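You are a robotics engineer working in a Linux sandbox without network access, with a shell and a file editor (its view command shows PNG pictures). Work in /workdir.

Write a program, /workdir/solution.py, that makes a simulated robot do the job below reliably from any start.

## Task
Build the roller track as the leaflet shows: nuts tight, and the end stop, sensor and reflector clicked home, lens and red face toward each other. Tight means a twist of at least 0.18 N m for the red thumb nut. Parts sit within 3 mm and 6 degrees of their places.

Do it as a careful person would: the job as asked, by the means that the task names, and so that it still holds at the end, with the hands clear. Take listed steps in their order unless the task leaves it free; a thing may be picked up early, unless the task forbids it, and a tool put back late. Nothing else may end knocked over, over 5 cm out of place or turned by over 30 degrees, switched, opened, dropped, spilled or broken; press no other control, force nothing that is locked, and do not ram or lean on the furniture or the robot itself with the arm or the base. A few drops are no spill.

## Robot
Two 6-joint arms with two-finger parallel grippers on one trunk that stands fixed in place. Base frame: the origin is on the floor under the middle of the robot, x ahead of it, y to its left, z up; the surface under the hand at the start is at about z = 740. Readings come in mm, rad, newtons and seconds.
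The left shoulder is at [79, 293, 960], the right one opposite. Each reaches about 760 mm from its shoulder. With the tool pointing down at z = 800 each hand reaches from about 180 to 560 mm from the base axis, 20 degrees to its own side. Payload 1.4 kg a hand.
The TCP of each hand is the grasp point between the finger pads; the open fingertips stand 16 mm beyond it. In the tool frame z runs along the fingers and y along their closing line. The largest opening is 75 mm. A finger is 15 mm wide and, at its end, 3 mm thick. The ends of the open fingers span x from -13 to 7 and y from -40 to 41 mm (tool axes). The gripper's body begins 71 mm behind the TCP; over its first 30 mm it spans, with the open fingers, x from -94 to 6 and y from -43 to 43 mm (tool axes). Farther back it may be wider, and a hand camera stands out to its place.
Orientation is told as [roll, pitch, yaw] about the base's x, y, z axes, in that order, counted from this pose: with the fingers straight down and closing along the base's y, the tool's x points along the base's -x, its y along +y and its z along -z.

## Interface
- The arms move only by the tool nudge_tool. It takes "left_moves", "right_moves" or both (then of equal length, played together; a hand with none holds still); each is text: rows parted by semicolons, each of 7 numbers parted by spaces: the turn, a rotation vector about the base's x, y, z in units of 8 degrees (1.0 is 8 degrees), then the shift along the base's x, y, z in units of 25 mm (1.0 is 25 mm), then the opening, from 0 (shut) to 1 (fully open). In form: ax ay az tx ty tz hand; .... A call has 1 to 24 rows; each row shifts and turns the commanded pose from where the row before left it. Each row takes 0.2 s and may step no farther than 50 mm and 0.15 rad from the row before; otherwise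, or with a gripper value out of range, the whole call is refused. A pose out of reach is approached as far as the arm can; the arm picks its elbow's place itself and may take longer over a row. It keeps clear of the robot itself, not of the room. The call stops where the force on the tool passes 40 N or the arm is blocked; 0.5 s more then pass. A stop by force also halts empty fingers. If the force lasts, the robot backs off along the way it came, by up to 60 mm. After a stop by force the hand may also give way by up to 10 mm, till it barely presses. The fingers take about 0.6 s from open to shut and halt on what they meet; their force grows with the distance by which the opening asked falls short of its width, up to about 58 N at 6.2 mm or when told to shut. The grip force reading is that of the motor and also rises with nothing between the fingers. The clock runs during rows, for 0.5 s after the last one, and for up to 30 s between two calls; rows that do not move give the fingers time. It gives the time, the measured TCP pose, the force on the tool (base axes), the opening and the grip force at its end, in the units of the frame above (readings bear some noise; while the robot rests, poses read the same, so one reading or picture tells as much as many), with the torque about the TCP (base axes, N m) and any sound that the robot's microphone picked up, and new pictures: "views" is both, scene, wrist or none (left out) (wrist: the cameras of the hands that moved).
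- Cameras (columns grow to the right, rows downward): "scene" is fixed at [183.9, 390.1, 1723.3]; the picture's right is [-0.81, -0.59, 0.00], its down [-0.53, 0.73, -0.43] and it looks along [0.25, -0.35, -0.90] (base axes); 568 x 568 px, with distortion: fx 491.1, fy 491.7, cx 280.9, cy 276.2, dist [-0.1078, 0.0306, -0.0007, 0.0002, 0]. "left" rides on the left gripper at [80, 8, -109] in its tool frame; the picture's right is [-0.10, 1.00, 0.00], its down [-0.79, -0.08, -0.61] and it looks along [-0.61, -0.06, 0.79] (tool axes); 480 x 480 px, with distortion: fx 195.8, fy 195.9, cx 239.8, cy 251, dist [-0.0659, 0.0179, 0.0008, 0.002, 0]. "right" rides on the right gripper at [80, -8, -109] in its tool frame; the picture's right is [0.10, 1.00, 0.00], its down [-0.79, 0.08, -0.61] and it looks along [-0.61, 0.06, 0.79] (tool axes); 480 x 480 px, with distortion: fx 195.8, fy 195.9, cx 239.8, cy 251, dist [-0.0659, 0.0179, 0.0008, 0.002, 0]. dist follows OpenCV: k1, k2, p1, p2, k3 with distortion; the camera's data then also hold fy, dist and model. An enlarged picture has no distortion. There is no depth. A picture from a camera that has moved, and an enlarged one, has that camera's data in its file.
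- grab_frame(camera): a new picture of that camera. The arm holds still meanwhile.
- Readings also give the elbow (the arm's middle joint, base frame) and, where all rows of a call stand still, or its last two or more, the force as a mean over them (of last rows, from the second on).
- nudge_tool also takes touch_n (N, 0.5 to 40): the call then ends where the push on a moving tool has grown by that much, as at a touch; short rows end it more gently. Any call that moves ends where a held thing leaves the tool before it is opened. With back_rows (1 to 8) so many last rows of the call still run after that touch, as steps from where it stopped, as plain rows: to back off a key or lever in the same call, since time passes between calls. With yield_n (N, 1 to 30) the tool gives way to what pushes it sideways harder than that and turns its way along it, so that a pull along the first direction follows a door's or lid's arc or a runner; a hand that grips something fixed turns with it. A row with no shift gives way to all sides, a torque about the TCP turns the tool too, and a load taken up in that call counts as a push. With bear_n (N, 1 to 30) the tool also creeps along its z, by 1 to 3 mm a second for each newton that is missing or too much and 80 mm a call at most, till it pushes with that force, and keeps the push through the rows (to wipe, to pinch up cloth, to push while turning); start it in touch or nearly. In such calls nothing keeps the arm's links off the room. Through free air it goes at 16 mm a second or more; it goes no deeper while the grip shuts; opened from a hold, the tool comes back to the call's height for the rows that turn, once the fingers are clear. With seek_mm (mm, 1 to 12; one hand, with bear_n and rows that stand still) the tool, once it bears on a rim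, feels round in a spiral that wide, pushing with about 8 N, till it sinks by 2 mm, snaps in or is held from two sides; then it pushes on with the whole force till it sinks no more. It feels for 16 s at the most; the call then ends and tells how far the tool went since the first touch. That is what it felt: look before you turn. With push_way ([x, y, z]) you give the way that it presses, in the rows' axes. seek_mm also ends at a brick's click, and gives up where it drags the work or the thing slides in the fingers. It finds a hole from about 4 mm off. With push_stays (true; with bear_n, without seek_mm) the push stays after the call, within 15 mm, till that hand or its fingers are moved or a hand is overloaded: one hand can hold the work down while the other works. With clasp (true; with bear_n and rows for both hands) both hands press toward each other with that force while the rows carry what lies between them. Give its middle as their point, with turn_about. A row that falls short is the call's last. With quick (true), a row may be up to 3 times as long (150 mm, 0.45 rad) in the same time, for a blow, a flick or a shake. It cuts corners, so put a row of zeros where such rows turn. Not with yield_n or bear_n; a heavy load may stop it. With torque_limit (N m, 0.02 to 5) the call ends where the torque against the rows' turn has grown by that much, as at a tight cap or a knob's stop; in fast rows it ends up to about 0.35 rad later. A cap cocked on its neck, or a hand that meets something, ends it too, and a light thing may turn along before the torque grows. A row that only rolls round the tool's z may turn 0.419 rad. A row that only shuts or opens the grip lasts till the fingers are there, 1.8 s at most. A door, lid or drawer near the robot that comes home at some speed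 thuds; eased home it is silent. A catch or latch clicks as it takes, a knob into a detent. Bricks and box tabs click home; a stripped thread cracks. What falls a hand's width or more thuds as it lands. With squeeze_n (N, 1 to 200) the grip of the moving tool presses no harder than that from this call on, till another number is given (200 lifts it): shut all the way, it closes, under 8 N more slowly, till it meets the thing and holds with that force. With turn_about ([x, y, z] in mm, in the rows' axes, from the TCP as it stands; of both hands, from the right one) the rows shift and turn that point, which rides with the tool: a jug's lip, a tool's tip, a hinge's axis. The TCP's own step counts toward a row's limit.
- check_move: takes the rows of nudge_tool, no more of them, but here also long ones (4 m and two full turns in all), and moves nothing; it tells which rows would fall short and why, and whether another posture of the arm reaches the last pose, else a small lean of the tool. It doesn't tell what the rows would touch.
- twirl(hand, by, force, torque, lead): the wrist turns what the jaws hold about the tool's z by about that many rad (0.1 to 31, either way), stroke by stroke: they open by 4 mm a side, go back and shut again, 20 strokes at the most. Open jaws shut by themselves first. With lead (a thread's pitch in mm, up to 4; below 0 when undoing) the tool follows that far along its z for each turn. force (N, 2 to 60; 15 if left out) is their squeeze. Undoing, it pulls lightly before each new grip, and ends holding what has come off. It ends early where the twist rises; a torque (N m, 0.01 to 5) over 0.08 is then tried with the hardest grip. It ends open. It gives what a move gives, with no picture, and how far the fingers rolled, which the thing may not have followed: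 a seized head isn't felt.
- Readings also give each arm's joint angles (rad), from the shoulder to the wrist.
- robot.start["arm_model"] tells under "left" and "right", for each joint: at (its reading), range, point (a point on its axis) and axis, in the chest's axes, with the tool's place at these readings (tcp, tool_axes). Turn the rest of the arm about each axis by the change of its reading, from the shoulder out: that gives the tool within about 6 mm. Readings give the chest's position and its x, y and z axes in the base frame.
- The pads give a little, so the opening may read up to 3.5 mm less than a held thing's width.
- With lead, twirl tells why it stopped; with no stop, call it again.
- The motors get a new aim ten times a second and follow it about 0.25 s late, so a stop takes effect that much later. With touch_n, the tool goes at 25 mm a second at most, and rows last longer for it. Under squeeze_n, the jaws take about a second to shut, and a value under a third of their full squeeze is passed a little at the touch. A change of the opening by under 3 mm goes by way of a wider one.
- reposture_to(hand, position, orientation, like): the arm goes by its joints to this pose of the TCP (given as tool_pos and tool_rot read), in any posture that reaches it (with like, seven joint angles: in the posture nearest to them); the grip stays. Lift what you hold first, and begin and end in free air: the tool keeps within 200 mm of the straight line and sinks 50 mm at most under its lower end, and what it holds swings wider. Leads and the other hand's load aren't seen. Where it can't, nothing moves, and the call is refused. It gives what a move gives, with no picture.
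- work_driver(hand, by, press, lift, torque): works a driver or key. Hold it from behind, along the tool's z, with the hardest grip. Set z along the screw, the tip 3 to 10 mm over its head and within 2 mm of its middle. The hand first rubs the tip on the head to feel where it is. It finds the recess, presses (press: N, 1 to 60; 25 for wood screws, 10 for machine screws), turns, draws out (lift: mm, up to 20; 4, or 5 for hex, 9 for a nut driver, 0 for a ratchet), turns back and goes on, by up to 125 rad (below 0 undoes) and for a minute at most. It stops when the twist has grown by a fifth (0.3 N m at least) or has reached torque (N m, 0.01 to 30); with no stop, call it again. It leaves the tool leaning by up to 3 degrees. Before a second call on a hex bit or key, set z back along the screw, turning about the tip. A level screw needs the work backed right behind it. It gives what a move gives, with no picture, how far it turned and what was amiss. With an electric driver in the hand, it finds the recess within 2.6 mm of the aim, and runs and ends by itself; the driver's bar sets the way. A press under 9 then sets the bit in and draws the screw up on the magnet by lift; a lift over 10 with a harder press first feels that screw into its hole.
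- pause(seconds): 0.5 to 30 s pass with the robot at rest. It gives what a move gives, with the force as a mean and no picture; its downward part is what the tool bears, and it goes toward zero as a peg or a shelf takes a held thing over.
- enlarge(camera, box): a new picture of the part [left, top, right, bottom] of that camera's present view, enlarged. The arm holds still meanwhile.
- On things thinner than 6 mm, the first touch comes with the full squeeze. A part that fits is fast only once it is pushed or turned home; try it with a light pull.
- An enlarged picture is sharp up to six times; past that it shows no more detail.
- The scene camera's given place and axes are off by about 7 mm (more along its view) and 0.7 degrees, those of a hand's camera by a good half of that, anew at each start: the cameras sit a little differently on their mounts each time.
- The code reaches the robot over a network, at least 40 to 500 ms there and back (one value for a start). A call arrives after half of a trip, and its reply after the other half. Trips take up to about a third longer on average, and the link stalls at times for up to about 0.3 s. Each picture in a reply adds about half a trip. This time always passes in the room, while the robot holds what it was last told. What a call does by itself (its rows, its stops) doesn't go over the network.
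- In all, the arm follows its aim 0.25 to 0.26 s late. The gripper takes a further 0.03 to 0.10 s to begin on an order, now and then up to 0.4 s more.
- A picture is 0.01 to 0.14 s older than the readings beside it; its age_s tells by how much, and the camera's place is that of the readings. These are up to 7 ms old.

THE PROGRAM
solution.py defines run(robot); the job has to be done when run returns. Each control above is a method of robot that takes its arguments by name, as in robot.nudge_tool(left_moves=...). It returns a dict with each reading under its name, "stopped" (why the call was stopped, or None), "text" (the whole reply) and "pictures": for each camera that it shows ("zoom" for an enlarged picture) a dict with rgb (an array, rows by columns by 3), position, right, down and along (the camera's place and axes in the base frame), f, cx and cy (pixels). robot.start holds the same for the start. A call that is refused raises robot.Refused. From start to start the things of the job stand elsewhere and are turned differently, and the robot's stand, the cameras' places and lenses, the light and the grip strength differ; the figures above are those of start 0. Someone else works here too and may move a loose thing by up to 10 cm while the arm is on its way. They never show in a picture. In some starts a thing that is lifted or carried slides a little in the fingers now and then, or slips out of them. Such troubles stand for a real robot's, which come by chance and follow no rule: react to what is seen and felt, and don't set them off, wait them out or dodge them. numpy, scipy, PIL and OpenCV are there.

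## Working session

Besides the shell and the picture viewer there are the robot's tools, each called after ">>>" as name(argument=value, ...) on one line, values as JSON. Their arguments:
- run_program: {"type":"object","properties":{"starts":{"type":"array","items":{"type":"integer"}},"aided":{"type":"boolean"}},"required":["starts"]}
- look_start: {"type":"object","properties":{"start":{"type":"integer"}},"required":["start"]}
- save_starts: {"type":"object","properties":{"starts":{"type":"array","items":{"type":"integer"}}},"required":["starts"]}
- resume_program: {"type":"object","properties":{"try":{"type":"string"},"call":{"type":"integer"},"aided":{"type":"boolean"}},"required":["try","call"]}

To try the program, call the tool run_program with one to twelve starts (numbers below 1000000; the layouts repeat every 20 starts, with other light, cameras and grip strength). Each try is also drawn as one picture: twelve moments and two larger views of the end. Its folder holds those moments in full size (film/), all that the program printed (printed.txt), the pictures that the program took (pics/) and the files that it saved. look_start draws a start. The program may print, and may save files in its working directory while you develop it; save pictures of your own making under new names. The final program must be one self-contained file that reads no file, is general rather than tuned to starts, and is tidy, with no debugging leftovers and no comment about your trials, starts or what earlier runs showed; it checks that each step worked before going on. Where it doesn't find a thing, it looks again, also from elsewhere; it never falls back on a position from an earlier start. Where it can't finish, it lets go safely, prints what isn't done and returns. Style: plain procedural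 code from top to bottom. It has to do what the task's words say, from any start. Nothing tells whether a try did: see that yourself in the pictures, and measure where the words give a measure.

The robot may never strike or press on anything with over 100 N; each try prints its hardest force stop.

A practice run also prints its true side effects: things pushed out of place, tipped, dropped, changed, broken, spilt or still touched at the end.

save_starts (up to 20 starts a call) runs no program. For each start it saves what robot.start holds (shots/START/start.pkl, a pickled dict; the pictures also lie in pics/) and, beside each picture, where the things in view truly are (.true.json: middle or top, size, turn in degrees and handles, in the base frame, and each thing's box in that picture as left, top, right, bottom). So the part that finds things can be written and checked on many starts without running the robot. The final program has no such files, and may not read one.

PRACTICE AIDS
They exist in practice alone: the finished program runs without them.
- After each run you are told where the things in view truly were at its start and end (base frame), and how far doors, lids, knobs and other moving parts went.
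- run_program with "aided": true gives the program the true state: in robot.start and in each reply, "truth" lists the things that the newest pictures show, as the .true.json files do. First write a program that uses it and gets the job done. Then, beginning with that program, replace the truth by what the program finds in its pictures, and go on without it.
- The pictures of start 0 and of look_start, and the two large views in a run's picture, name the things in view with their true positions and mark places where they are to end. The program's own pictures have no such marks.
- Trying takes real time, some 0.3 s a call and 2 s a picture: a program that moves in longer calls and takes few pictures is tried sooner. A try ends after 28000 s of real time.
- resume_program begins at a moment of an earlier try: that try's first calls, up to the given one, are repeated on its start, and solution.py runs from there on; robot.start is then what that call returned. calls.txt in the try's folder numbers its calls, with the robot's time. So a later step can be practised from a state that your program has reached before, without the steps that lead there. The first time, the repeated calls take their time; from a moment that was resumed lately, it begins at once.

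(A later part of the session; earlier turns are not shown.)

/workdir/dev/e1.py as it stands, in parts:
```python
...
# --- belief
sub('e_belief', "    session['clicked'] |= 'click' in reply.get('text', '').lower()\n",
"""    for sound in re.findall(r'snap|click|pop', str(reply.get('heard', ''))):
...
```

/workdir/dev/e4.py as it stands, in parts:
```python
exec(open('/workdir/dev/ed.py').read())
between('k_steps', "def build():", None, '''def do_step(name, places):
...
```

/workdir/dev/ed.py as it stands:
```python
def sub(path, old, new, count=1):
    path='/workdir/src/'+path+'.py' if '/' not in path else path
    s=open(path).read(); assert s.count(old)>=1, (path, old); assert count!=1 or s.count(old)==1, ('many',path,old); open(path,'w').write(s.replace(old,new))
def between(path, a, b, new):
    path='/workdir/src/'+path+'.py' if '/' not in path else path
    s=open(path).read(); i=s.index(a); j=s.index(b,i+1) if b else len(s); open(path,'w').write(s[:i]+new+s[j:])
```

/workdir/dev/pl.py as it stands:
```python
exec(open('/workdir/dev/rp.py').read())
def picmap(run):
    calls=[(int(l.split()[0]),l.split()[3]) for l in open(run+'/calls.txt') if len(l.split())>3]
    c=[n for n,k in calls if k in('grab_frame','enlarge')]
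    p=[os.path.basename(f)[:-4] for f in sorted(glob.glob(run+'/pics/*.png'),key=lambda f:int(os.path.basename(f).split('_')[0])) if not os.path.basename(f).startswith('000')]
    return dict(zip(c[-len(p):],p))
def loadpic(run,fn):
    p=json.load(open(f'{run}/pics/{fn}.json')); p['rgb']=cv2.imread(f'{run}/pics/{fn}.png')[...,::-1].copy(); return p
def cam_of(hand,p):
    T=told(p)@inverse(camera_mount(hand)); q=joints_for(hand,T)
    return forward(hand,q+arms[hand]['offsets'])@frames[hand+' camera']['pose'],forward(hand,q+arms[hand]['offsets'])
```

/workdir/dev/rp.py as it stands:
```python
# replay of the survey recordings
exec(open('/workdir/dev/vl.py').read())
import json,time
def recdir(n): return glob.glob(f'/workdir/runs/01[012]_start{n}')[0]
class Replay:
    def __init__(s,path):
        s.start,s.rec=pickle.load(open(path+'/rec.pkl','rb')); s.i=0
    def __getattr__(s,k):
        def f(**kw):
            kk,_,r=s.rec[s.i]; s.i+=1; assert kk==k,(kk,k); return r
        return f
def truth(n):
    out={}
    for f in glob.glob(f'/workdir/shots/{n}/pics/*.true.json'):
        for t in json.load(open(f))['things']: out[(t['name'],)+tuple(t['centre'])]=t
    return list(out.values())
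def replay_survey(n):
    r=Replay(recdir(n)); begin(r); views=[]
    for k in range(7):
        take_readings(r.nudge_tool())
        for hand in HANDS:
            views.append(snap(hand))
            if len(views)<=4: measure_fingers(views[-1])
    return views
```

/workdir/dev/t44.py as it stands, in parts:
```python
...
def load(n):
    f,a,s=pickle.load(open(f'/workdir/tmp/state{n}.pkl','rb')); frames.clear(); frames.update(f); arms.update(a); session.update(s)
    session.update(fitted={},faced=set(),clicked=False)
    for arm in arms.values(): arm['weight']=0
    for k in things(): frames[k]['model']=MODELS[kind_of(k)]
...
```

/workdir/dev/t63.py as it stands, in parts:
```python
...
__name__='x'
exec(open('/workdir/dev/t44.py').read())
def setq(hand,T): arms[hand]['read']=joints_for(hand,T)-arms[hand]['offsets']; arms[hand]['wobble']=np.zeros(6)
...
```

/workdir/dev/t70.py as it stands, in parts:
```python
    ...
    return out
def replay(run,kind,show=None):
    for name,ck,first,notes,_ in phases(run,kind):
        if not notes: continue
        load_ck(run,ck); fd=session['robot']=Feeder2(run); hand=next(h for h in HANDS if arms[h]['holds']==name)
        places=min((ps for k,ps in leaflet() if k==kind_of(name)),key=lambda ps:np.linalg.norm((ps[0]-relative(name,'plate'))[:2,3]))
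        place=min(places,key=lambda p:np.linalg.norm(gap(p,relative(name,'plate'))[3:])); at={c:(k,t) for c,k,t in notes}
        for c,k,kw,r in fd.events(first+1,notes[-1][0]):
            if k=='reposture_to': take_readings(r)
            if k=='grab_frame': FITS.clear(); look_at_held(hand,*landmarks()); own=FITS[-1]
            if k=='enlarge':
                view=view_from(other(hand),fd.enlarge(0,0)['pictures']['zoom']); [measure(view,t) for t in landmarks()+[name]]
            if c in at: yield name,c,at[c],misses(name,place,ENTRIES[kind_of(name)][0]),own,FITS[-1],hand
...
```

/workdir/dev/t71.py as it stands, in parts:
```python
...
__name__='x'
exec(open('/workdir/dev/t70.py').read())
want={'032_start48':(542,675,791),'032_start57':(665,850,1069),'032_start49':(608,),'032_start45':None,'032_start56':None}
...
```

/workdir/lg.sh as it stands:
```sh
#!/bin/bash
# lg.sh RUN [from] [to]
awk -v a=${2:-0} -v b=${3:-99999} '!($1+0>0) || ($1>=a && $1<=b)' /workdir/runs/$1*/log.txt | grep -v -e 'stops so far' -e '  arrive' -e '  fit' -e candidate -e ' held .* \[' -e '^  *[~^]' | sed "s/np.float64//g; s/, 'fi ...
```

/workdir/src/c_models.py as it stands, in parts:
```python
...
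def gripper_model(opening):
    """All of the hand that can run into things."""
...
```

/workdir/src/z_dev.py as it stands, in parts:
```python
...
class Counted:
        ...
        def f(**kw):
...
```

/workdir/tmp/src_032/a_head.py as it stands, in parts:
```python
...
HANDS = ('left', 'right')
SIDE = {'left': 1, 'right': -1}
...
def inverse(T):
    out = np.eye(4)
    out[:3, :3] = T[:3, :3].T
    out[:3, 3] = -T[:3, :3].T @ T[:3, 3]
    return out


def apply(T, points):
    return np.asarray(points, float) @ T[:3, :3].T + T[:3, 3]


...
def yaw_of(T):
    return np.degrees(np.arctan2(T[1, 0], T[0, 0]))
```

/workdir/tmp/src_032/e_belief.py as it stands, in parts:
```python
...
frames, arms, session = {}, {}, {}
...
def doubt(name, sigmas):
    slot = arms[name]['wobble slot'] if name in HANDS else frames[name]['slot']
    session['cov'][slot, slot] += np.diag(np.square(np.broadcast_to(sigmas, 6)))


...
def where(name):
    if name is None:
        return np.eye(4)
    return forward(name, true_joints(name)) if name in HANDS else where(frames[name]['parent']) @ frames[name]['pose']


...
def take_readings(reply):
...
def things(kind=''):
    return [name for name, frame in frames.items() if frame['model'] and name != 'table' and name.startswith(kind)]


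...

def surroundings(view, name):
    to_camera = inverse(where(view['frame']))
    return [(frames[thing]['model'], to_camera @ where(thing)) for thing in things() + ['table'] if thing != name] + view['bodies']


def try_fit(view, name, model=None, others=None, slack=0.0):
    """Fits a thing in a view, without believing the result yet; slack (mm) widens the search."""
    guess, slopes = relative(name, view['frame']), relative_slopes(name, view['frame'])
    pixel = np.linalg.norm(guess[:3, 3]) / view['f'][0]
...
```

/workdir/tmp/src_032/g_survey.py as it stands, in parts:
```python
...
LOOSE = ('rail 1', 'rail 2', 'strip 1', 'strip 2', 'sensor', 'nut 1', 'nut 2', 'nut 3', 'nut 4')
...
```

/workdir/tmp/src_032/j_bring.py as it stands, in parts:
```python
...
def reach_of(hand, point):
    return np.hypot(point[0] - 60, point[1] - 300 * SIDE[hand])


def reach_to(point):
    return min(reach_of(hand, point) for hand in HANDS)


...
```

View /workdir/tmp/a.png

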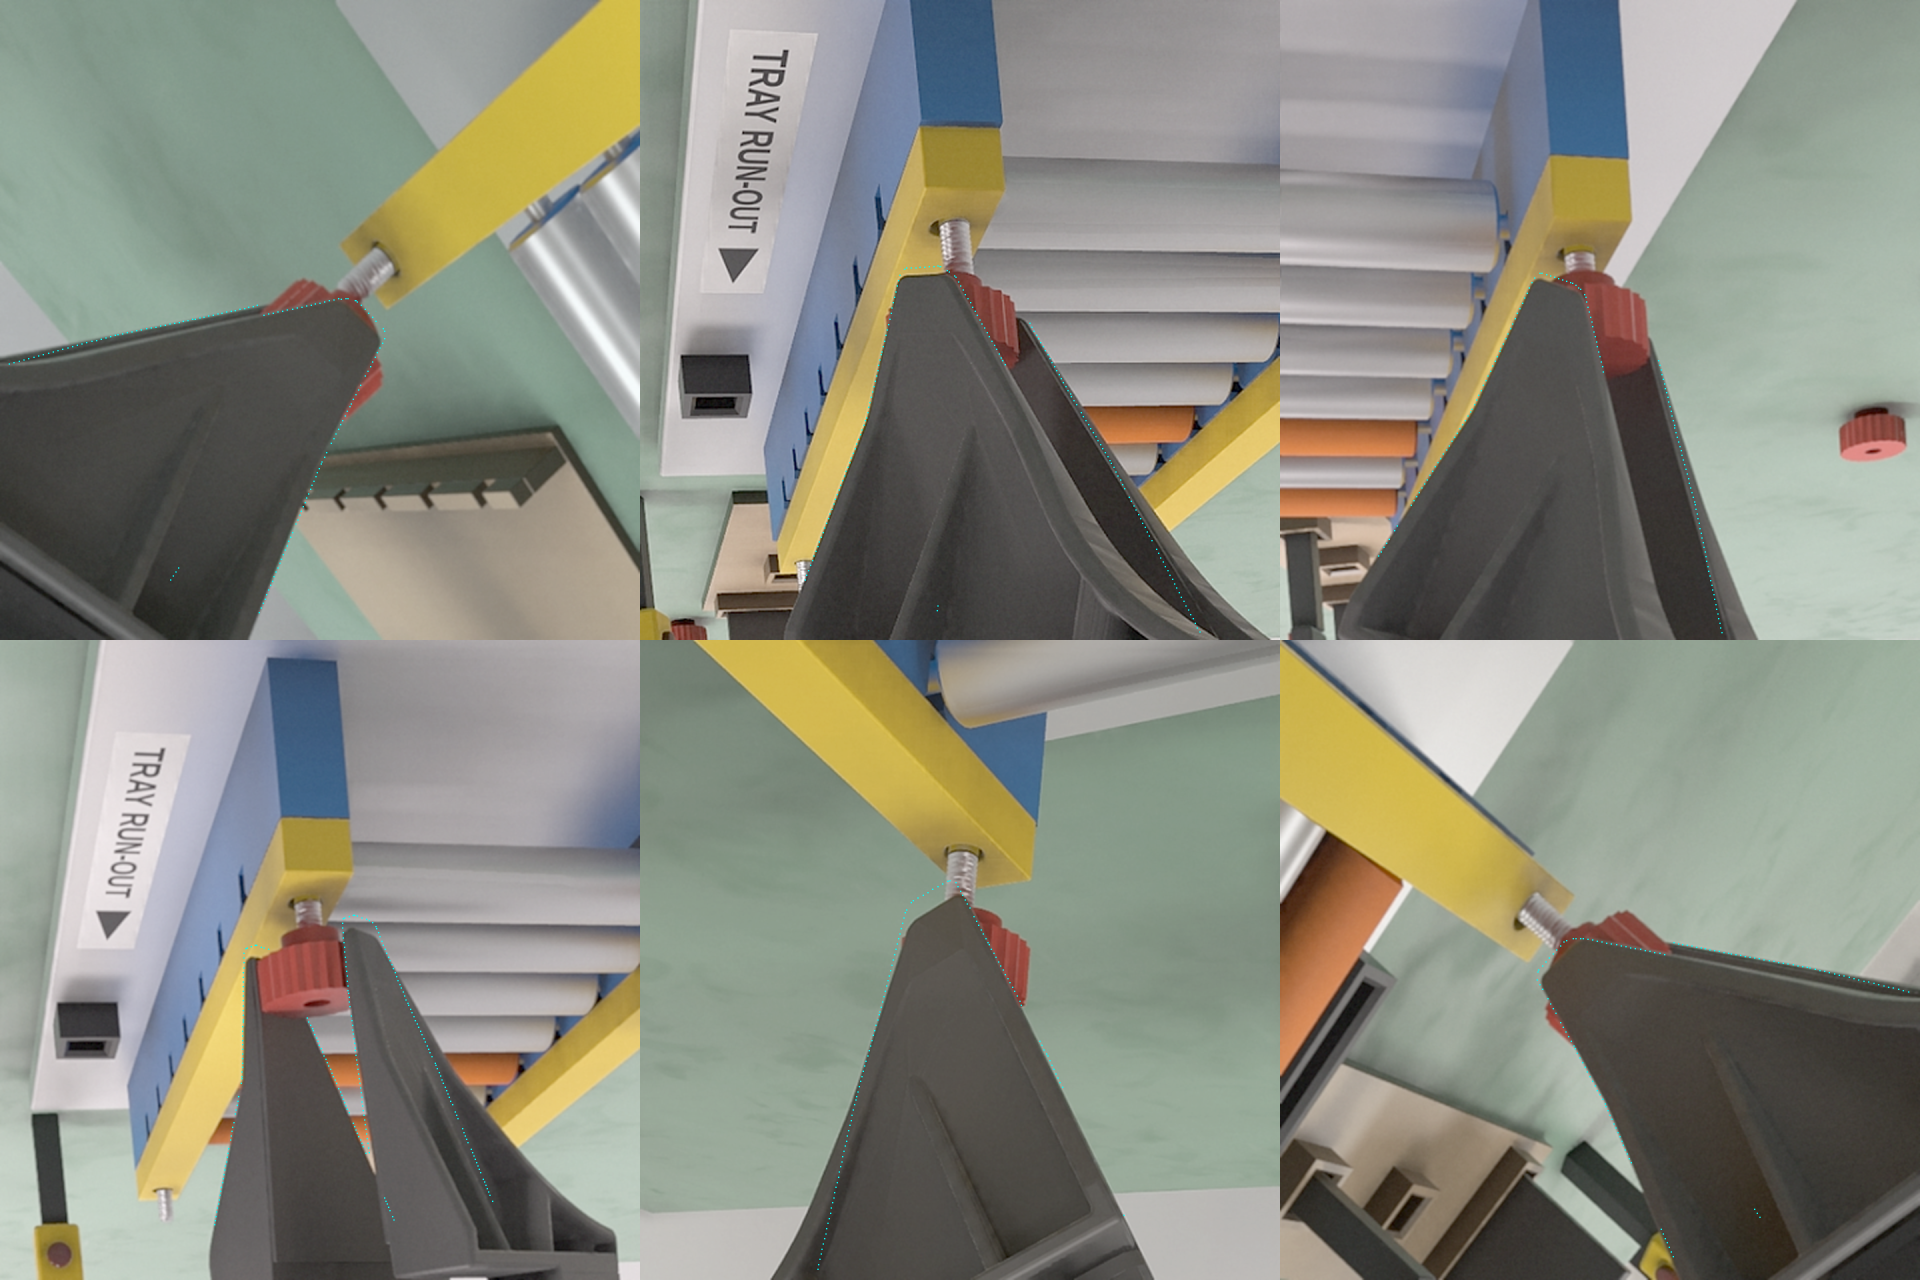

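```bash
cd /workdir && python - <<'E'
exec(open('dev/ed.py').read())
sub('e_belief',"""def surroundings(view, name):
    to_camera = inverse(where(view['frame']))
    return [(frames[thing]['model'], to_camera @ where(thing)) for thing in things() + ['table'] if thing != name] + view['bodies']
""","""def surroundings(view, name):
    \"\"\"What else the view shows.  Fingers that hold the thing are given by their true outline.\"\"\"
    to_camera, holder = inverse(where(view['frame'])), frames[name]['parent']
    bodies = [(frames[thing]['model'], to_camera @ where(thing)) for thing in things() + ['table'] if thing != name]
    if holder in HANDS and holder != view['hand']:
        return bodies + [(gripper_model(arms[holder]['width']), to_camera @ where(holder))] + view['bodies'][2 * (holder == 'left'):][:2]
    return bodies + view['bodies']
""")
sub('dev/t70.py',"""            if k=='reposture_to': take_readings(r)
""","""            if k=='reposture_to': take_readings(r)
            if k=='nudge_tool' and c in pushed and WOB: doubt(hand,WOB)
""")
sub('dev/t70.py',"""def replay(run,kind,show=None):
""","""WOB=float(os.environ.get('WOB',0))
def replay(run,kind,show=None):
    pushed={a[0] for a in pickle.load(open(f'/workdir/runs/{run}/arrive.pkl','rb')) if a[-1]}
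""")
E
R="032_start49 032_start57 032_start48 032_start45"
(WOB=0 python dev/t70.py nut $R > tmp/o0.txt &  WOB=0.004 python dev/t70.py nut $R > tmp/o1.txt; wait); paste -d'\n' tmp/o0.txt tmp/o1.txt | awk 'NR%2==1{a=$0; sub(/ own.*/,"",a); b=$0; sub(/.*zoom/,"",b); sub(/held.*/,"",b); printf "%s %s",a,b} NR%2==0{sub(/.*->/,""); print " ||",$0}' | cut -c1-220
```

```text
49 nut 1 608 [[-0.52, -1.62, 8.33]] 0 -> [ 2.08 -2.11 11.44]  0.91/0.65/33  ||  [ 2.2  -2.2  11.61] own 1.00/0.79/18 zoom 0.85/0.64/33 held [ 1.31  0.02 18.61] -1.1
57 nut 1 665 [[-0.66, 2.31, 5.44]] 0 -> [0.45 0.11 5.9 ]  0.84/0.67/37  ||  [0.56 0.36 5.86] own 0.95/0.95/19 zoom 0.85/0.62/40 held [ 6.81  0.1  16.99] 28.76
57 nut 2 784 [[-1.81, 0.35, 11.09]] 0 -> [-2.86 -1.41 12.22]  0.80/0.67/40  ||  [-3.   -1.43 12.25] own 0.85/0.82/20 zoom 0.79/0.67/39 held [ 0.5  -0.24 16.52] 0.11
57 nut 2 788 [[-0.72, -0.93, 11.04]] 4 -> [-2.09 -2.65 12.65]  0.89/0.71/44  ||  [-2.26 -2.69 12.7 ] own 0.95/0.83/20 zoom 0.89/0.71/45 held [ 0.56 -0.24 16.39] 0.12
57 nut 2 793 [[1.64, 0.39, 10.28]] 6 -> [ 1.01 -0.1   9.78]  0.87/0.70/39  ||  [ 1.14 -0.01  9.67] own 1.00/1.00/20 zoom 0.87/0.70/39 held [ 0.25 -0.2  16.69] 0.41
57 nut 2 800 [[0.49, 2.17, 10.15]] 0 -> [-2.66 -1.26 12.7 ]  0.83/0.66/42  ||  [-2.63 -1.26 12.7 ] own 1.00/1.00/20 zoom 0.83/0.66/42 held [ 0.45 -0.23 16.5 ] 0.43
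57 nut 2 804 [[-2.17, 1.24, 10.97]] 4 -> [-3.8  -0.8  12.83]  0.88/0.79/41  ||  [-3.95 -0.85 12.89] own 1.00/1.00/20 zoom 0.86/0.72/42 held [ 0.49 -0.25 16.41] 0.42
57 nut 2 809 [[3.67, 2.95, 9.37]] 6 -> [-0.59 -1.7  12.59]  0.88/0.70/42  ||  [-0.77 -1.77 12.62] own 1.00/1.00/20 zoom 0.86/0.66/43 held [ 0.53 -0.25 16.36] 0.41
57 nut 2 823 [[1.27, 2.83, 9.72]] 0 -> [-2.75 -1.74 12.85]  0.91/0.83/45  ||  [-2.83 -1.79 12.87] own 1.00/1.00/20 zoom 0.91/0.83/45 held [ 0.57 -0.26 16.21] 0.38
57 nut 2 827 [[-1.14, -0.3, 10.93]] 4 -> [-2.79 -2.85 13.04]  0.85/0.71/41  ||  [-2.84 -2.88 13.04] own 1.00/1.00/19 zoom 0.85/0.71/41 held [ 0.57 -0.26 16.14] 0.41
57 nut 2 832 [[3.19, 2.18, 9.78]] 6 -> [ 0.03 -1.61 12.54]  0.82/0.81/40  ||  [ 0.02 -1.62 12.51] own 1.00/1.00/20 zoom 0.82/0.81/40 held [ 0.57 -0.26 16.1 ] 0.5
57 nut 2 850 [[3.29, 4.18, 4.51]] 0 -> [-0.77 -0.23  7.73]  0.86/0.78/42  ||  [-0.79 -0.26  7.69] own 0.95/0.95/20 zoom 0.86/0.79/43 held [ 0.57 -0.26 16.02] 0.51
57 nut 2 879 [[3.31, 1.78, 9.63]] 0 -> [-0.44 -2.16 12.63]  0.81/0.71/43  ||  [-0.4  -2.15 12.62] own 0.95/0.94/20 zoom 0.77/0.67/43 held [ 0.41 -0.38 15.96] -0.2
57 nut 2 883 [[-3.58, -1.49, 11.24]] 4 -> [-5.29 -3.58 13.24]  0.90/0.77/42  ||  [-5.28 -3.59 13.25] own 0.95/0.94/19 zoom 0.93/0.82/44 held [ 0.46 -0.39 15.89] -0.1
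57 nut 2 888 [[3.57, 3.4, 6.22]] 6 -> [-0.28 -0.88  9.34]  0.90/0.77/42  ||  [-0.24 -0.87  9.29] own 0.95/0.95/20 zoom 0.91/0.77/43 held [ 0.47 -0.4  15.88] 0.01
57 nut 3 1026 [[-0.07, -1.93, 9.96]] 0 -> [-4.75 -1.79 12.51]  1.00/0.95/32  ||  [-4.72 -1.74 12.51] own 1.00/0.91/20 zoom 1.00/0.95/32 held [ 1.06 -0.11 17.93] 0.33
57 nut 3 1030 [[0.33, -0.27, 8.94]] 4 -> [-3.13 -0.21 12.48]  0.97/0.82/32  ||  [-3.01 -0.06 12.42] own 1.00/0.91/21 zoom 0.97/0.82/33 held [ 1.1  -0.11 17.86] 0.37
57 nut 3 1035 [[5.52, 6.37, 9.9]] 6 -> [-0.12  6.51 12.01]  0.93/0.67/30  ||  [-0.16  6.48 12.04] own 0.95/0.94/19 zoom 0.93/0.60/29 held [ 1.12 -0.11 17.88] 0.35
57 nut 3 1060 [[-0.02, 0.39, 9.35]] 0 -> [-3.01  0.38 12.3 ]  0.97/0.79/32  ||  [-3.03  0.39 12.32] own 1.00/0.92/20 zoom 0.97/0.79/33 held [ 1.14 -0.15 17.72] 0.33
57 nut 3 1064 [[0.82, 0.87, 9.02]] 4 -> [-0.57  0.66 11.21]  0.94/0.72/31  ||  [-0.59  0.64 11.23] own 1.00/1.00/20 zoom 0.91/0.71/33 held [ 1.11 -0.16 17.81] 0.32
57 nut 3 1069 [[1.95, 0.08, 3.57]] 6 -> [ 0.39 -0.16  5.96]  0.87/0.59/31  ||  [ 0.48 -0.15  5.91] own 0.90/0.89/21 zoom 0.87/0.58/31 held [ 1.1  -0.15 17.64] 0.32
48 nut 3 542 [[-0.61, -1.32, 9.23]] 0 -> [-1.68 -4.39 11.91]  0.92/0.83/26  ||  [-1.6  -4.55 11.9 ] own 1.00/1.00/20 zoom 0.92/0.84/26 held [ 6.36  0.01 16.88] -10.75
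48 nut 3 546 [[1.61, 1.29, 9.21]] 4 -> [ 0.79 -1.9  12.  ]  0.92/0.84/26  ||  [ 0.45 -1.74 11.76] own 1.00/1.00/22 zoom 0.88/0.80/25 held [ 6.49  0.02 16.67] -10.72
48 nut 3 551 [[2.27, 4.08, 9.37]] 6 -> [ 1.26  0.79 12.05]  0.93/0.85/27  ||  [ 0.98  0.8  11.82] own 1.00/1.00/21 zoom 0.92/0.84/25 held [ 6.66  0.05 16.41] -10.63
48 nut 3 564 [[-1.01, -1.33, 8.84]] 0 -> [-2.07 -5.04 12.02]  0.88/0.81/26  ||  [-2.36 -5.02 11.88] own 1.00/1.00/22 zoom 0.88/0.81/25 held [ 6.8   0.06 16.15] -10.62
48 nut 3 568 [[0.67, 3.09, 7.67]] 4 -> [-0.61 -0.7  10.95]  0.93/0.85/27  ||  [-1.13 -0.52 10.83] own 0.95/0.93/20 zoom 0.83/0.72/24 held [ 6.95  0.06 16.  ] -10.55
48 nut 1 675 [[-0.4, -0.67, 11.12]] 0 -> [ 0.54 -2.21 11.95]  0.97/0.93/30  ||  [ 0.64 -2.18 11.93] own 1.00/0.73/21 zoom 0.97/0.93/31 held [ 5.03  0.25 17.11] -14.83
48 nut 1 679 [[-1.19, 1.63, 5.44]] 4 -> [-0.19  0.2   5.96]  0.97/0.94/31  ||  [-0.31  0.19  5.96] own 0.88/0.70/17 zoom 0.97/0.94/31 held [ 5.03  0.24 17.1 ] -14.89
48 nut 2 791 [[-0.6, -0.22, 6.0]] 0 -> [-0.29 -0.25  6.07]  0.90/0.80/31  ||  [-0.31 -0.25  6.15] own 0.94/0.46/18 zoom 0.87/0.68/31 held [-0.62  0.23 18.39] -1.33
48 nut 4 892 [[-0.39, 0.85, 4.67]] 0 -> [ 0.07 -0.01  5.96]  0.81/0.70/21  ||  [ 0.14 -0.01  5.99] own 0.82/0.83/22 zoom 0.82/0.71/22 held [ 0.77  0.05 19.87] 0.24
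45 nut 3 503 [[-2.59, -1.18, 12.84]] 0 -> [-2.38 -0.72 12.01]  1.00/1.00/24  ||  [-2.32 -0.9  12.13] own 0.80/0.75/20 zoom 1.00/1.00/25 held [ 4.6   0.06 16.55] -14.72
45 nut 3 507 [[-0.68, 4.01, 12.94]] 4 -> [-0.43  4.44 12.12]  0.88/0.75/26  ||  [-0.36  4.39 12.23] own 0.85/0.61/20 zoom 0.85/0.68/27 held [ 4.63  0.06 16.5 ] -14.72
45 nut 3 512 [[0.82, 6.07, 13.26]] 6 -> [ 1.1   6.45 12.41]  0.91/0.87/23  ||  [ 1.17  6.26 12.53] own 0.86/0.76/22 zoom 0.88/0.81/24 held [ 4.78  0.06 16.44] -14.94
45 nut 3 520 [[1.38, 4.86, 5.55]] 0 -> [0.16 0.13 6.19]  0.96/0.90/24  ||  [0.23 0.14 6.14] own 0.21/0.32/19 zoom 0.96/0.90/24 held [ 4.59  0.07 16.66] -14.83
45 nut 3 534 [[-0.22, -0.06, 7.01]] 0 -> [0.13 0.27 6.07]  0.92/0.82/25  ||  [0.23 0.21 6.13] own 0.21/0.31/19 zoom 0.96/0.90/24 held [ 4.54  0.08 16.7 ] -14.82
45 nut 1 655 [[-0.33, 0.59, 6.69]] 0 -> [-0.32  0.16  5.89]  0.92/0.54/38  ||  [-0.35  0.12  5.94] own 1.00/1.00/19 zoom 0.92/0.56/39 held [ 1.32  0.32 18.99] -26.86
45 nut 2 766 [[1.66, 0.92, 10.31]] 0 -> [ 2.38 -1.1  12.04]  1.00/1.00/27  ||  [ 2.45 -1.1  12.01] own 1.00/1.00/19 zoom 0.97/0.85/30 held [ 4.12  0.13 17.27] -15.89
45 nut 2 770 [[2.88, 3.19, 10.65]] 4 -> [ 3.6   1.22 12.07]  0.97/0.91/29  ||  [ 3.59  1.25 12.08] own 0.95/0.93/20 zoom 0.93/0.84/30 held [ 4.09  0.13 17.35] -15.91
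45 nut 2 775 [[1.68, 5.82, 10.48]] 6 -> [ 2.41  3.69 12.06]  1.00/1.00/31  ||  [ 2.43  3.7  12.09] own 0.95/0.93/20 zoom 1.00/1.00/28 held [ 4.08  0.13 17.32] -15.79
45 nut 2 785 [[0.57, -0.92, 9.85]] 0 -> [ 1.41 -3.38 11.94]  1.00/1.00/26  ||  [ 1.31 -3.46 12.07] own 1.00/1.00/17 zoom 1.00/1.00/29 held [ 4.03  0.14 17.48] -15.83
45 nut 2 789 [[1.52, 2.48, 10.16]] 4 -> [ 2.34  0.2  12.04]  0.97/0.91/30  ||  [ 1.83  0.25 12.33] own 1.00/1.00/18 zoom 0.91/0.87/35 held [ 3.9   0.15 17.71] -15.84
45 nut 2 794 [[-0.34, 2.31, 4.38]] 6 -> [0.51 0.04 6.06]  0.97/0.84/29  ||  [0.31 0.09 6.19] own 1.00/1.00/18 zoom 1.00/1.00/28 held [ 3.88  0.15 17.67] -15.82
45 nut 4 900 [[0.68, -2.39, 11.62]] 0 -> [ 1.13 -2.26 12.35]  0.68/0.56/31  ||  [ 1.1  -2.27 12.44] own 0.95/0.83/19 zoom 0.74/0.63/34 held [-0.48  0.16 20.33] -0.1
45 nut 4 904 [[0.39, -1.83, 12.07]] 4 -> [ 0.66 -1.64 12.39]  0.82/0.77/33  ||  [ 0.59 -1.64 12.42] own 0.95/0.75/19 zoom 0.83/0.78/35 held [-0.54  0.16 20.51] -0.07
45 nut 4 909 [[-0.17, -0.2, 6.37]] 6 -> [0.14 0.05 6.37]  0.85/0.81/34  ||  [0.12 0.01 6.32] own 1.00/0.84/20 zoom 0.83/0.81/35 held [-0.63  0.16 20.64] -0.08
```

```bash
cd /workdir && (for k in rail strip; do python dev/t70.py $k 032_start55 032_start53; done > tmp/o0.txt &  for k in steel s reflector; do python dev/t70.py $k 032_start55; done 2>&1 | grep -v strip | sort -u -k4,4n > tmp/o1.txt; wait); cat tmp/o0.txt tmp/o1.txt | sed 's/held.*//' | cut -c1-200
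```

```text
55 rail 1 128 [[-0.85, -0.87, 46.13], [-0.85, -0.57, 46.06]] 0 -> [-0.83 -0.89 46.15 -0.83 -0.6  46.09] own 1.00/0.68/106 zoom 0.97/0.90/214 
55 rail 1 131 0 [[-0.87, -1.47, 23.0], [-0.86, -2.12, 24.61]] -> [-0.85 -1.56 23.01 -0.85 -2.15 24.6 ] own 1.00/0.84/107 zoom 0.97/0.91/220 
55 rail 1 134 0 [[-0.9, -0.93, 0.38], [-0.9, -0.86, 1.45]] -> [-0.86 -0.99  0.41 -0.86 -0.89  1.48] own 1.00/0.63/105 zoom 0.98/0.94/234 
55 rail 2 188 [[-1.0, -1.13, 47.7], [-1.01, -0.62, 46.74]] 0 -> [-1.03 -1.14 47.71 -1.03 -0.63 46.75] own 1.00/0.61/56 zoom 0.96/0.87/184 
55 rail 2 191 0 [[-0.91, -0.62, 27.15], [-0.91, -0.38, 26.23]] -> [-0.92 -0.62 27.14 -0.92 -0.38 26.23] own 1.00/0.55/43 zoom 0.98/0.97/240 
55 rail 2 194 0 [[-1.25, -0.67, 7.28], [-1.25, -0.26, 5.67]] -> [-1.21 -0.65  7.25 -1.22 -0.27  5.7 ] own 1.00/0.90/73 zoom 0.97/0.95/230 
55 rail 2 197 0 [[-1.05, -0.68, 0.38], [-1.05, -0.27, -0.21]] -> [-0.99 -0.67  0.37 -0.99 -0.29 -0.17] own 1.00/0.90/68 zoom 1.00/0.97/220 
53 rail 1 109 [[-0.82, -1.68, 47.92], [-0.82, -1.73, 47.01]] 0 -> [-0.8  -1.71 47.92 -0.81 -1.76 47.01] own 0.96/0.66/103 zoom 1.00/1.00/249 
53 rail 1 112 0 [[-0.35, -2.4, 27.24], [-0.35, -1.89, 26.72]] -> [-0.5  -3.19 26.95 -0.5  -1.94 26.7 ] own 0.96/0.74/104 zoom 1.00/1.00/255 
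53 rail 1 115 0 [[-0.47, -1.75, 6.75], [-0.47, -1.38, 6.13]] -> [-0.21 -2.23  6.85 -0.21 -1.64  6.51] own 0.87/0.51/108 zoom 1.00/0.98/255 
53 rail 1 118 0 [[-0.61, -1.49, 1.0], [-0.61, -1.13, 0.64]] -> [ 0.07 -1.73  1.46  0.07 -1.62  1.33] own 0.88/0.59/75 zoom 0.99/0.95/260 
53 rail 2 170 [[-3.12, -0.28, 58.5], [-3.12, -0.06, 58.38]] 0 -> [-3.18 -0.26 58.47 -3.18 -0.06 58.36] own 0.93/0.65/72 zoom 0.98/0.96/181 
53 rail 2 174 [[-0.78, -0.77, 46.97], [-0.78, -0.94, 46.51]] 4 -> [-0.77 -0.77 46.97 -0.77 -0.97 46.54] own 0.97/0.74/71 zoom 0.97/0.91/185 
53 rail 2 177 0 [[-0.06, -0.65, 28.78], [-0.06, -0.96, 27.48]] -> [-0.11 -0.62 28.76 -0.11 -0.94 27.46] own 0.96/0.71/71 zoom 0.96/0.90/242 
53 rail 2 180 0 [[0.09, -0.96, 22.53], [0.08, -1.07, 23.99]] -> [ 0.06 -1.07 22.58  0.05 -1.04 23.94] own 0.96/0.78/73 zoom 0.99/0.96/234 
53 rail 2 184 1 [[-0.44, -0.62, 0.74], [-0.44, -0.59, 0.41]] -> [-0.4  -0.56  0.7  -0.4  -0.54  0.41] own 0.98/0.98/106 zoom 0.90/0.74/223 
55 strip 1 497 [[-0.57, 0.29, 17.67], [-0.57, -0.48, 16.17]] 0 -> [-0.64  0.25 17.67 -0.64 -0.49 16.12] own 0.99/0.87/77 zoom 0.98/0.80/197 
55 strip 1 500 0 [[-0.3, -1.53, 0.78], [-0.3, -1.92, 1.39]] -> [ 0.04 -1.21  0.72  0.04 -1.78  1.56] own 0.99/0.97/76 zoom 0.97/0.87/185 
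55 strip 2 577 [[-0.46, -2.14, 24.32], [-0.46, -2.87, 23.96]] 0 -> [-0.49 -2.13 24.32 -0.48 -2.87 23.95] own 1.00/0.94/50 zoom 1.00/0.83/222 
55 strip 2 581 [[1.23, -1.06, 16.32], [1.24, -0.98, 15.69]] 4 -> [ 1.25 -1.06 16.35  1.25 -0.97 15.67] own 0.98/0.91/57 zoom 1.00/0.85/224 
55 strip 2 584 0 [[0.49, -0.73, 4.72], [0.49, -0.52, 4.08]] -> [ 1.44 -0.94  5.14  1.44 -0.42  3.87] own 0.98/0.86/58 zoom 0.95/0.51/229 
55 strip 2 587 0 [[-0.06, -1.48, 1.79], [-0.05, -1.11, 0.84]] -> [-0.22 -1.45  1.72 -0.22 -1.1   0.84] own 1.00/1.00/32 zoom 1.00/0.93/200 
53 strip 1 437 [[1.05, -0.24, 10.45], [1.05, -0.31, 10.71]] 0 -> [ 1.03 -0.23 10.45  1.03 -0.31 10.7 ] own 1.00/0.76/57 zoom 0.99/0.86/213 
53 strip 1 440 0 [[0.55, 0.08, 0.17], [0.54, -0.64, 0.56]] -> [ 0.53  0.1   0.14  0.53 -0.63  0.55] own 0.91/0.74/54 zoom 0.97/0.96/185 
53 strip 2 489 [[2.2, -0.14, 24.61], [2.21, 0.72, 23.7]] 0 -> [ 2.13 -0.15 24.59  2.14  0.68 23.71] own 1.00/0.82/73 zoom 0.98/0.95/227 
53 strip 2 493 [[1.09, -0.43, 14.8], [1.09, -0.18, 14.62]] 4 -> [ 1.12 -0.39 14.75  1.12 -0.12 14.57] own 1.00/0.80/78 zoom 0.99/0.92/183 
53 strip 2 496 0 [[0.81, -0.62, 0.67], [0.81, -0.12, -0.02]] -> [ 0.79 -0.6   0.66  0.79 -0.1  -0.03] own 0.99/0.79/80 zoom 0.99/0.88/231 
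55 stop 1074 [[-0.05, -0.5, 1.16], [-0.07, -0.5, 0.91]] 0 -> [-0.06 -0.52  1.13 -0.07 -0.52  0.89] own 0.00/0.00/0 zoom 0.98/0.95/87 
55 steel 2 229 [[-1.51, -1.81, 4.96], [-0.94, -1.81, 4.18]] 0 -> [-1.51 -1.81  4.96 -0.94 -1.81  4.18] own 0.89/0.81/37 zoom 0.87/0.77/55 
55 steel 2 232 0 [[0.18, -0.89, -0.09], [-0.05, -0.89, 0.21]] -> [ 0.18 -0.89 -0.09 -0.05 -0.89  0.21] own 0.60/0.27/25 zoom 0.55/0.46/20 
55 steel 1 265 [[-0.4, -2.76, 1.88], [-0.96, -2.76, 1.51]] 0 -> [-0.4  -2.76  1.88 -0.96 -2.76  1.51] own 0.92/0.83/26 zoom 0.62/0.51/42 
55 steel 1 268 0 [[-0.24, -2.16, -0.09], [-1.25, -2.15, 1.55]] -> [-0.24 -2.16 -0.09 -1.25 -2.15  1.55] own 0.79/0.66/28 zoom 0.55/0.32/44 
55 steel 3 301 [[-1.09, -0.9, 5.63], [-0.64, -0.89, 6.35]] 0 -> [-1.09 -0.9   5.63 -0.64 -0.89  6.35] own 0.67/0.54/36 zoom 0.54/0.45/97 
55 steel 3 304 0 [[-0.37, -0.23, -0.07], [-0.3, -0.23, 0.25]] -> [-0.37 -0.23 -0.07 -0.3  -0.23  0.25] own 0.64/0.31/22 zoom 0.45/0.31/31 
55 steel 4 339 [[-2.86, -0.09, 7.41], [-1.75, -0.08, 6.06]] 0 -> [-2.86 -0.09  7.41 -1.75 -0.08  6.06] own 0.64/0.52/33 zoom 0.73/0.55/103 
55 steel 4 342 0 [[-0.54, -0.02, 0.32], [-1.55, -0.01, -0.3]] -> [-0.54 -0.02  0.32 -1.55 -0.01 -0.3 ] own 0.91/0.59/22 zoom 0.56/0.41/32 
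55 steel 5 377 [[-1.31, -0.26, 5.43], [-1.08, -0.23, 3.05]] 0 -> [-1.31 -0.26  5.43 -1.08 -0.23  3.05] own 0.61/0.27/36 zoom 0.75/0.72/73 
55 steel 5 380 0 [[-0.66, -1.74, -0.04], [-1.07, -1.74, -0.23]] -> [-0.66 -1.74 -0.04 -1.07 -1.74 -0.23] own 0.79/0.73/24 zoom 0.29/0.21/34 
```

```bash
cd /workdir && W=170 ./lg.sh 032_start53 | grep -B6 -A3 "had moved" | head -60; grep -n "fit nut 1" runs/032_start53/log.txt | head -20
```

```text
 493  761.6 pressed strip 2 [[1.09, -0.43, 14.8], [1.09, -0.18, 14.62]] 4
 496  764.4 home strip 2 0 [[0.81, -0.62, 0.67], [0.81, -0.12, -0.02]]
 500  769.8 FITTED strip 2 True [[0.64, -0.44, 0.76], [0.64, -0.28, 0.03]]
 500  769.8 CHECKPOINT strip 2 fitted resume at 499
 500  769.8 STEP strip 2 took 86
 500  769.8 take left nut 1 {pitch: 30, width: 25.4, opening: 37.4, loose: 37.4} [328.73, -201.38, 739.3] 0.67
 507  784.8 TROUBLE the nut 1 had moved
 507  784.8 take left nut 1 {pitch: 30, width: 25.4, opening: 37.4, loose: 37.4} [407.59, -189.18, 738.91] 0.8
 514  794.0 TROUBLE the nut 1 had moved
 516  797.5 take left nut 1 {pitch: 30, width: 25.4, opening: 37.4, loose: 37.4} [407.21, -189.31, 738.91] 0.8
 523  805.0 TROUBLE the nut 1 had moved
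 525  808.5 take left nut 1 {pitch: 30, width: 25.4, opening: 37.4, loose: 37.4} [407.14, -189.16, 738.9] 0.79
 534  819.6 miss nut 1 [1.45, 0.13, 0.48, 0.0, 0.0, -0.0]
 535  820.9 width nut 1 23.8
106:  21   26.8   fit nut 1 ov79 share 0.82 sup 0.81 n 33 surprise 0.1 slack 0
107:  21   26.8   fit nut 1 ov80 share 0.90 sup 0.82 n 30 surprise 0.4 slack 0
108:  21   26.8   fit nut 1 ov81 share 0.58 sup 0.69 n 19 surprise 0.0 slack 0
109:  21   26.8   fit nut 1 ov82 share 0.58 sup 0.68 n 24 surprise 0.1 slack 0
110:  21   26.8   fit nut 1 ov83 share 0.75 sup 0.64 n 16 surprise 0.1 slack 0
111:  21   26.8   fit nut 1 ov84 share 0.63 sup 0.44 n 30 surprise 1.3 slack 0
137:  24   45.9   fit nut 1 ov103 share 0.79 sup 0.77 n 34 surprise 1.9 slack 0
139:  26   48.2   fit nut 1 ov104 share 1.00 sup 1.00 n 40 surprise 1.1 slack 0
145:  31   54.2   fit nut 1 ov105 share 1.00 sup 0.91 n 20 surprise 0.2 slack 0
150:  33   57.7   fit nut 1 ov106 share 1.00 sup 1.00 n 21 surprise 0.4 slack 0
157:  39   65.6   fit nut 1 ov107 share 0.83 sup 0.76 n 35 surprise 0.4 slack 0
1159: 504  782.6   fit nut 1 ov290 share 0.00 sup 0.07 n 40 surprise 0.0 slack 0
1162: 507  784.8   fit nut 1 ov291 share 0.86 sup 0.78 n 37 surprise 0.1 slack 0
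1163: 507  784.8   fit nut 1 ov292 share 0.69 sup 0.61 n 35 surprise 0.4 slack 0
1167: 509  789.5   fit nut 1 ov293 share 0.79 sup 0.75 n 34 surprise 0.0 slack 0
1169: 511  791.4   fit nut 1 ov294 share 0.69 sup 0.23 n 16 surprise 4.9 slack 0
1172: 514  794.0   fit nut 1 ov295 share 0.74 sup 0.68 n 38 surprise 0.1 slack 0
1173: 514  794.0   fit nut 1 ov296 share 0.60 sup 0.23 n 15 surprise 3.6 slack 0
1179: 518  800.6   fit nut 1 ov297 share 0.88 sup 0.86 n 34 surprise 0.0 slack 0
1181: 520  802.5   fit nut 1 ov298 share 0.61 sup 0.22 n 18 surprise 2.3 slack 0
```

```bash
cd /workdir && cat > dev/t76.py <<'E'
import pickle,glob,re,numpy as np,sys
np.set_printoptions(precision=0,suppress=True,linewidth=200)
for run in sorted(glob.glob('runs/029_*')+glob.glob('runs/03[1-9]_*')+glob.glob('runs/0[4-9][0-9]_*')):
    if len(sys.argv)>1 and sys.argv[1] not in run: continue
    try: rec=pickle.load(open(run+'/rec.pkl','rb'))
    except Exception: continue
    log=open(run+'/log.txt').read().split('\n')
    for i,(c,k,kw,r) in enumerate(rec):
        if r.get('stopped') and ('left the' in r['stopped'] or 'slip' in r['stopped']):
            take=[l for l in log if ' take ' in l and int(l.split()[0])<c][-1].split()
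            wl=[l for l in log if ' width ' in l and int(l.split()[0])<c][-1].split(); hand=take[3]
            grip=[x for x in rec if x[0]==int(wl[0])][0][3]
            print(run[5:],c,take[3:6],'since grip: calls',c-int(wl[0]),'%.1fs'%(r['time_s']-grip['time_s']),'move',np.array(r[hand+'_tool_pos'])-grip[hand+'_tool_pos'],r['stopped'][:60],r.get('heard'))
E
python dev/t76.py
```

```text
029_start0 103 ['left', 'rail', '2'] since grip: calls 6 12.2s move [-134.   48.   33.] stopped in row 1 (left hand): the held thing left the tool;  None
029_start5 813 ['right', 'nut', '3'] since grip: calls 104 168.1s move [-216. -199.  201.] stopped in row 4 (left hand): the held thing left the tool;  None
029_start5 824 ['right', 'nut', '3'] since grip: calls 115 186.6s move [-216. -199.  201.] stopped in row 4 (left hand): the held thing left the tool;  None
029_start5 836 ['right', 'nut', '3'] since grip: calls 127 206.7s move [-216. -199.  201.] stopped in row 4 (left hand): the held thing left the tool;  None
029_start5 1073 ['right', 'nut', '4'] since grip: calls 83 148.2s move [-95. 337.  68.] stopped in row 4 (right hand): the held thing left the tool; None
029_start5 1085 ['right', 'nut', '4'] since grip: calls 95 168.3s move [-94. 311.  59.] stopped in row 4 (right hand): the held thing left the tool; None
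031_start20 93 ['left', 'rail', '2'] since grip: calls 3 3.3s move [ 7. -2. 38.] stopped in row 1 (left hand): the held thing left the tool;  None
031_start21 580 ['right', 'strip', '1'] since grip: calls 1 2.1s move [ 2. -1. 32.] stopped in row 7 (right hand): the held thing left the tool; None
031_start38 60 ['left', 'rail', '1'] since grip: calls 3 4.3s move [  3.  -0. 120.] stopped in row 8 (left hand): the held thing left the tool;  None
032_start52 93 ['left', 'rail', '1'] since grip: calls 3 4.7s move [ 13. -42. 133.] stopped in row 9 (left hand): the held thing left the tool;  None
032_start53 139 ['left', 'rail', '2'] since grip: calls 6 12.4s move [-153. -211.    4.] stopped in row 5 (left hand): the held thing left the tool;  None
```

```bash
cd /workdir && cat dev/t44.py && cat > dev/t77.py <<'E'
exec(open('/workdir/dev/ph.py').read())
for n in range(20):
    d=pickle.load(open(f'/workdir/tmp/layout{n}.pkl','rb')); f=d[0]
    out=[]
    for k,v in f.items():
        if k in LOOSE or k in('holder','cradle'):
            p=v['pose'][:3,3]; r=reach_to(p)
            if r>680: out.append('%s (%.0f,%.0f) yaw %.0f L%.0f R%.0f'%(k,p[0],p[1],yaw_of(v['pose']),reach_of('left',p),reach_of('right',p)))
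    print(n,' | '.join(out))
E
python dev/t77.py
```

```text
# offline dry run of the whole plan on the surveyed layouts
exec(open('/workdir/dev/rp.py').read())
def load(n):
    f,a,s=pickle.load(open(f'/workdir/tmp/state{n}.pkl','rb')); frames.clear(); frames.update(f); arms.update(a); session.update(s)
    session.update(fitted={},faced=set(),clicked=False)
    for arm in arms.values(): arm['weight']=0
    for k in things(): frames[k]['model']=MODELS[kind_of(k)]
def setpose(name,T): frames[name].update(parent='table',pose=inverse(where('table'))@T)
MSG=[]
def desc(hand,grip,T,how='held'):
    G=T@grip[how]; return f"{hand[0]}{grip['pitch']}{'t' if grip['width']==25.8 else ''}/{strain(hand,G):.1f}"
def take_up(hand,name,grip): MSG.append(f"{name}:"+desc(hand,grip,where(name),'taken')+('' if np.allclose(grip['taken'],grip['held']) else 'LEAN%.0f'%np.degrees(np.linalg.norm(gap(grip['taken'],grip['held'])[3:])))); arms[hand].update(holds=name,grip=grip)
def set_down(hand,pose):
    name=arms[hand]['holds']; arms[hand]['holds']=None; MSG.append('park(%.0f,%.0f,%.0f)%s;'%(*pose[:2,3],pose[2,3]-where('table')[2,3],desc(hand,arms[hand]['grip'],pose))); setpose(name,pose)
def drag(hand,name,tool,way,length):
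    MSG.append('%s:drag%d@%.0f/%.1f;'%(name,length,np.degrees(np.arccos(-tool[2,2])),strain(hand,tool))); setpose(name,shift(*length*way)@where(name))
def draw_plate(goal): setpose('plate',goal)
if __name__=='__main__':
  for n in map(int,sys.argv[1:]):
    load(n); t=time.time(); MSG.clear()
    try: bring_plate()
    except Trouble as e: MSG.append('!!!'+str(e)); setpose('plate',plate_goal())
    print('L',n,'plate',where('plate')[:2,3].round(),*[m for m in MSG if '!' in m or 'drag' in m],len(MSG)); worst=0
    for kind,places in leaflet():
        MSG.clear(); name=next_part(kind,places[0])
        try:
            hand=fetch(name,places,ENTRIES[kind][1]+10); grip=arms[hand]['grip']; arms[hand]['holds']=None
            place=min(places,key=lambda p:strain(hand,where('plate')@p@grip['held'])); MSG.append('-> '+desc(hand,grip,where('plate')@place))
            if not holdable(name,where('plate')@place,grip,'held'): MSG.append('!!!COLLIDES')
        except Trouble as e: MSG.append('!!!'+str(e)); place=places[0]
        frames[name].update(parent='plate',pose=place); session['fitted'][name]=place
        if kind=='nut' and max(len(turning_range(h,name)) for h in HANDS)<80: MSG.append('!range%d'%(2.5*max(len(turning_range(h,name)) for h in HANDS)))
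        m=' '.join(MSG)
        if len(MSG)>5 or '!' in m or re.search(r'/(2.[3-9]|3\.)',m) or len(sys.argv)==2: print('    ',m)
    print('     %.0f s'%(time.time()-t),flush=True)Traceback (most recent call last):
  File "/workdir/dev/t77.py", line 3, in <module>
    d=pickle.load(open(f'/workdir/tmp/layout{n}.pkl','rb')); f=d[0]
                                                               ~^^^
KeyError: 0
```

>>> look_start(start=7)

```text
time_s: 0.0
left_tool_pos: [258.5, 467.1, 979.1]
left_tool_rot: [0.007, 0.003, 0.003]
left_wrist_force: [0.1, 0.0, 0.0]
left_wrist_torque: [-0.03, -0.02, 0.02]
left_gripper_width: 75.0
left_grip_force: 0.1
left_joint angles: [-0.599, 0.084, 0.0, 1.742, 1.316, 1.58, -0.595]
left_elbow: [94.8, 323.9, 1222.9]
right_tool_pos: [332.0, -516.1, 956.8]
right_tool_rot: [-0.016, -0.002, -0.003]
right_wrist_force: [-0.4, -0.9, 0.2]
right_wrist_torque: [-0.04, -0.03, -0.03]
right_gripper_width: 75.0
right_grip_force: 0.1
right_joint angles: [-0.595, 0.422, 0.0, 1.403, 1.306, 1.583, -0.592]
right_elbow: [165.9, -372.1, 1200.8]
chest position: [0.2, 0.2, 960.0]
chest axes: [[1.0, 0.0, 0.0], [0.0, 1.0, 0.0], [0.0, 0.0, 1.0]]
pictures: runs/033_start7/pics/000_scene.png, runs/033_start7/pics/000_right.png, runs/033_start7/pics/000_left.png
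```

```bash
cd /workdir && cat > dev/t77.py <<'E'
__name__='x'
exec(open('/workdir/dev/t44.py').read())
for n in range(20):
    load(n); out=[]
    for k in LOOSE+('holder','cradle'):
        T=where(k); p=T[:3,3]; r=reach_to(p)
        if r>680: out.append('%s (%.0f,%.0f) yaw %.0f L%.0f R%.0f'%(k,p[0],p[1],yaw_of(T),reach_of('left',p),reach_of('right',p)))
    print(n,' | '.join(out))
ims=[]
for n in (7,10):
    load(n); im=np.full((700,1000,3),255,np.uint8)
    for k in things():
        pts=apply(where(k),frames[k]['model']['points']); 
        for x,y,z in pts: cv2.circle(im,(int(500-y*0.8),int(700-(x-150)*0.8)),1,(0,0,0),-1)
        x,y,z=where(k)[:3,3]; 
        if frames[k]['parent']=='table': cv2.putText(im,k,(int(500-y*0.8),int(690-(x-150)*0.8)),0,0.5,(0,0,255))
    for h in HANDS:
        for r in (704,759): cv2.circle(im,(int(500-300*SIDE[h]*.8),int(700+90*.8)),int(r*.8),(255,150,0))
    ims.append(im[100:650])
cv2.imwrite('/workdir/tmp/a.png',np.vstack(ims))
E
python dev/t77.py
```

```text
0 
1 
2 strip 2 (756,-450) yaw 65 L1023 R712
3 rail 2 (732,419) yaw 90 L683 R984 | sensor (778,-236) yaw 70 L895 R721
4 strip 2 (779,-419) yaw 109 L1017 R729
5 strip 1 (758,-359) yaw 142 L960 R701
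6 sensor (801,-291) yaw 25 L948 R741
7 rail 2 (800,219) yaw 86 L744 R904 | nut 3 (737,-430) yaw 0 L996 R689 | nut 4 (762,-484) yaw -0 L1052 R725
8 
9 
10 nut 4 (793,-320) yaw 0 L960 R734
11 rail 2 (797,423) yaw 69 L747 R1033
12 
13 
14 strip 2 (743,-347) yaw 106 L941 R685
15 
16 
17 
18 rail 2 (772,442) yaw 128 L726 R1029
19 
```

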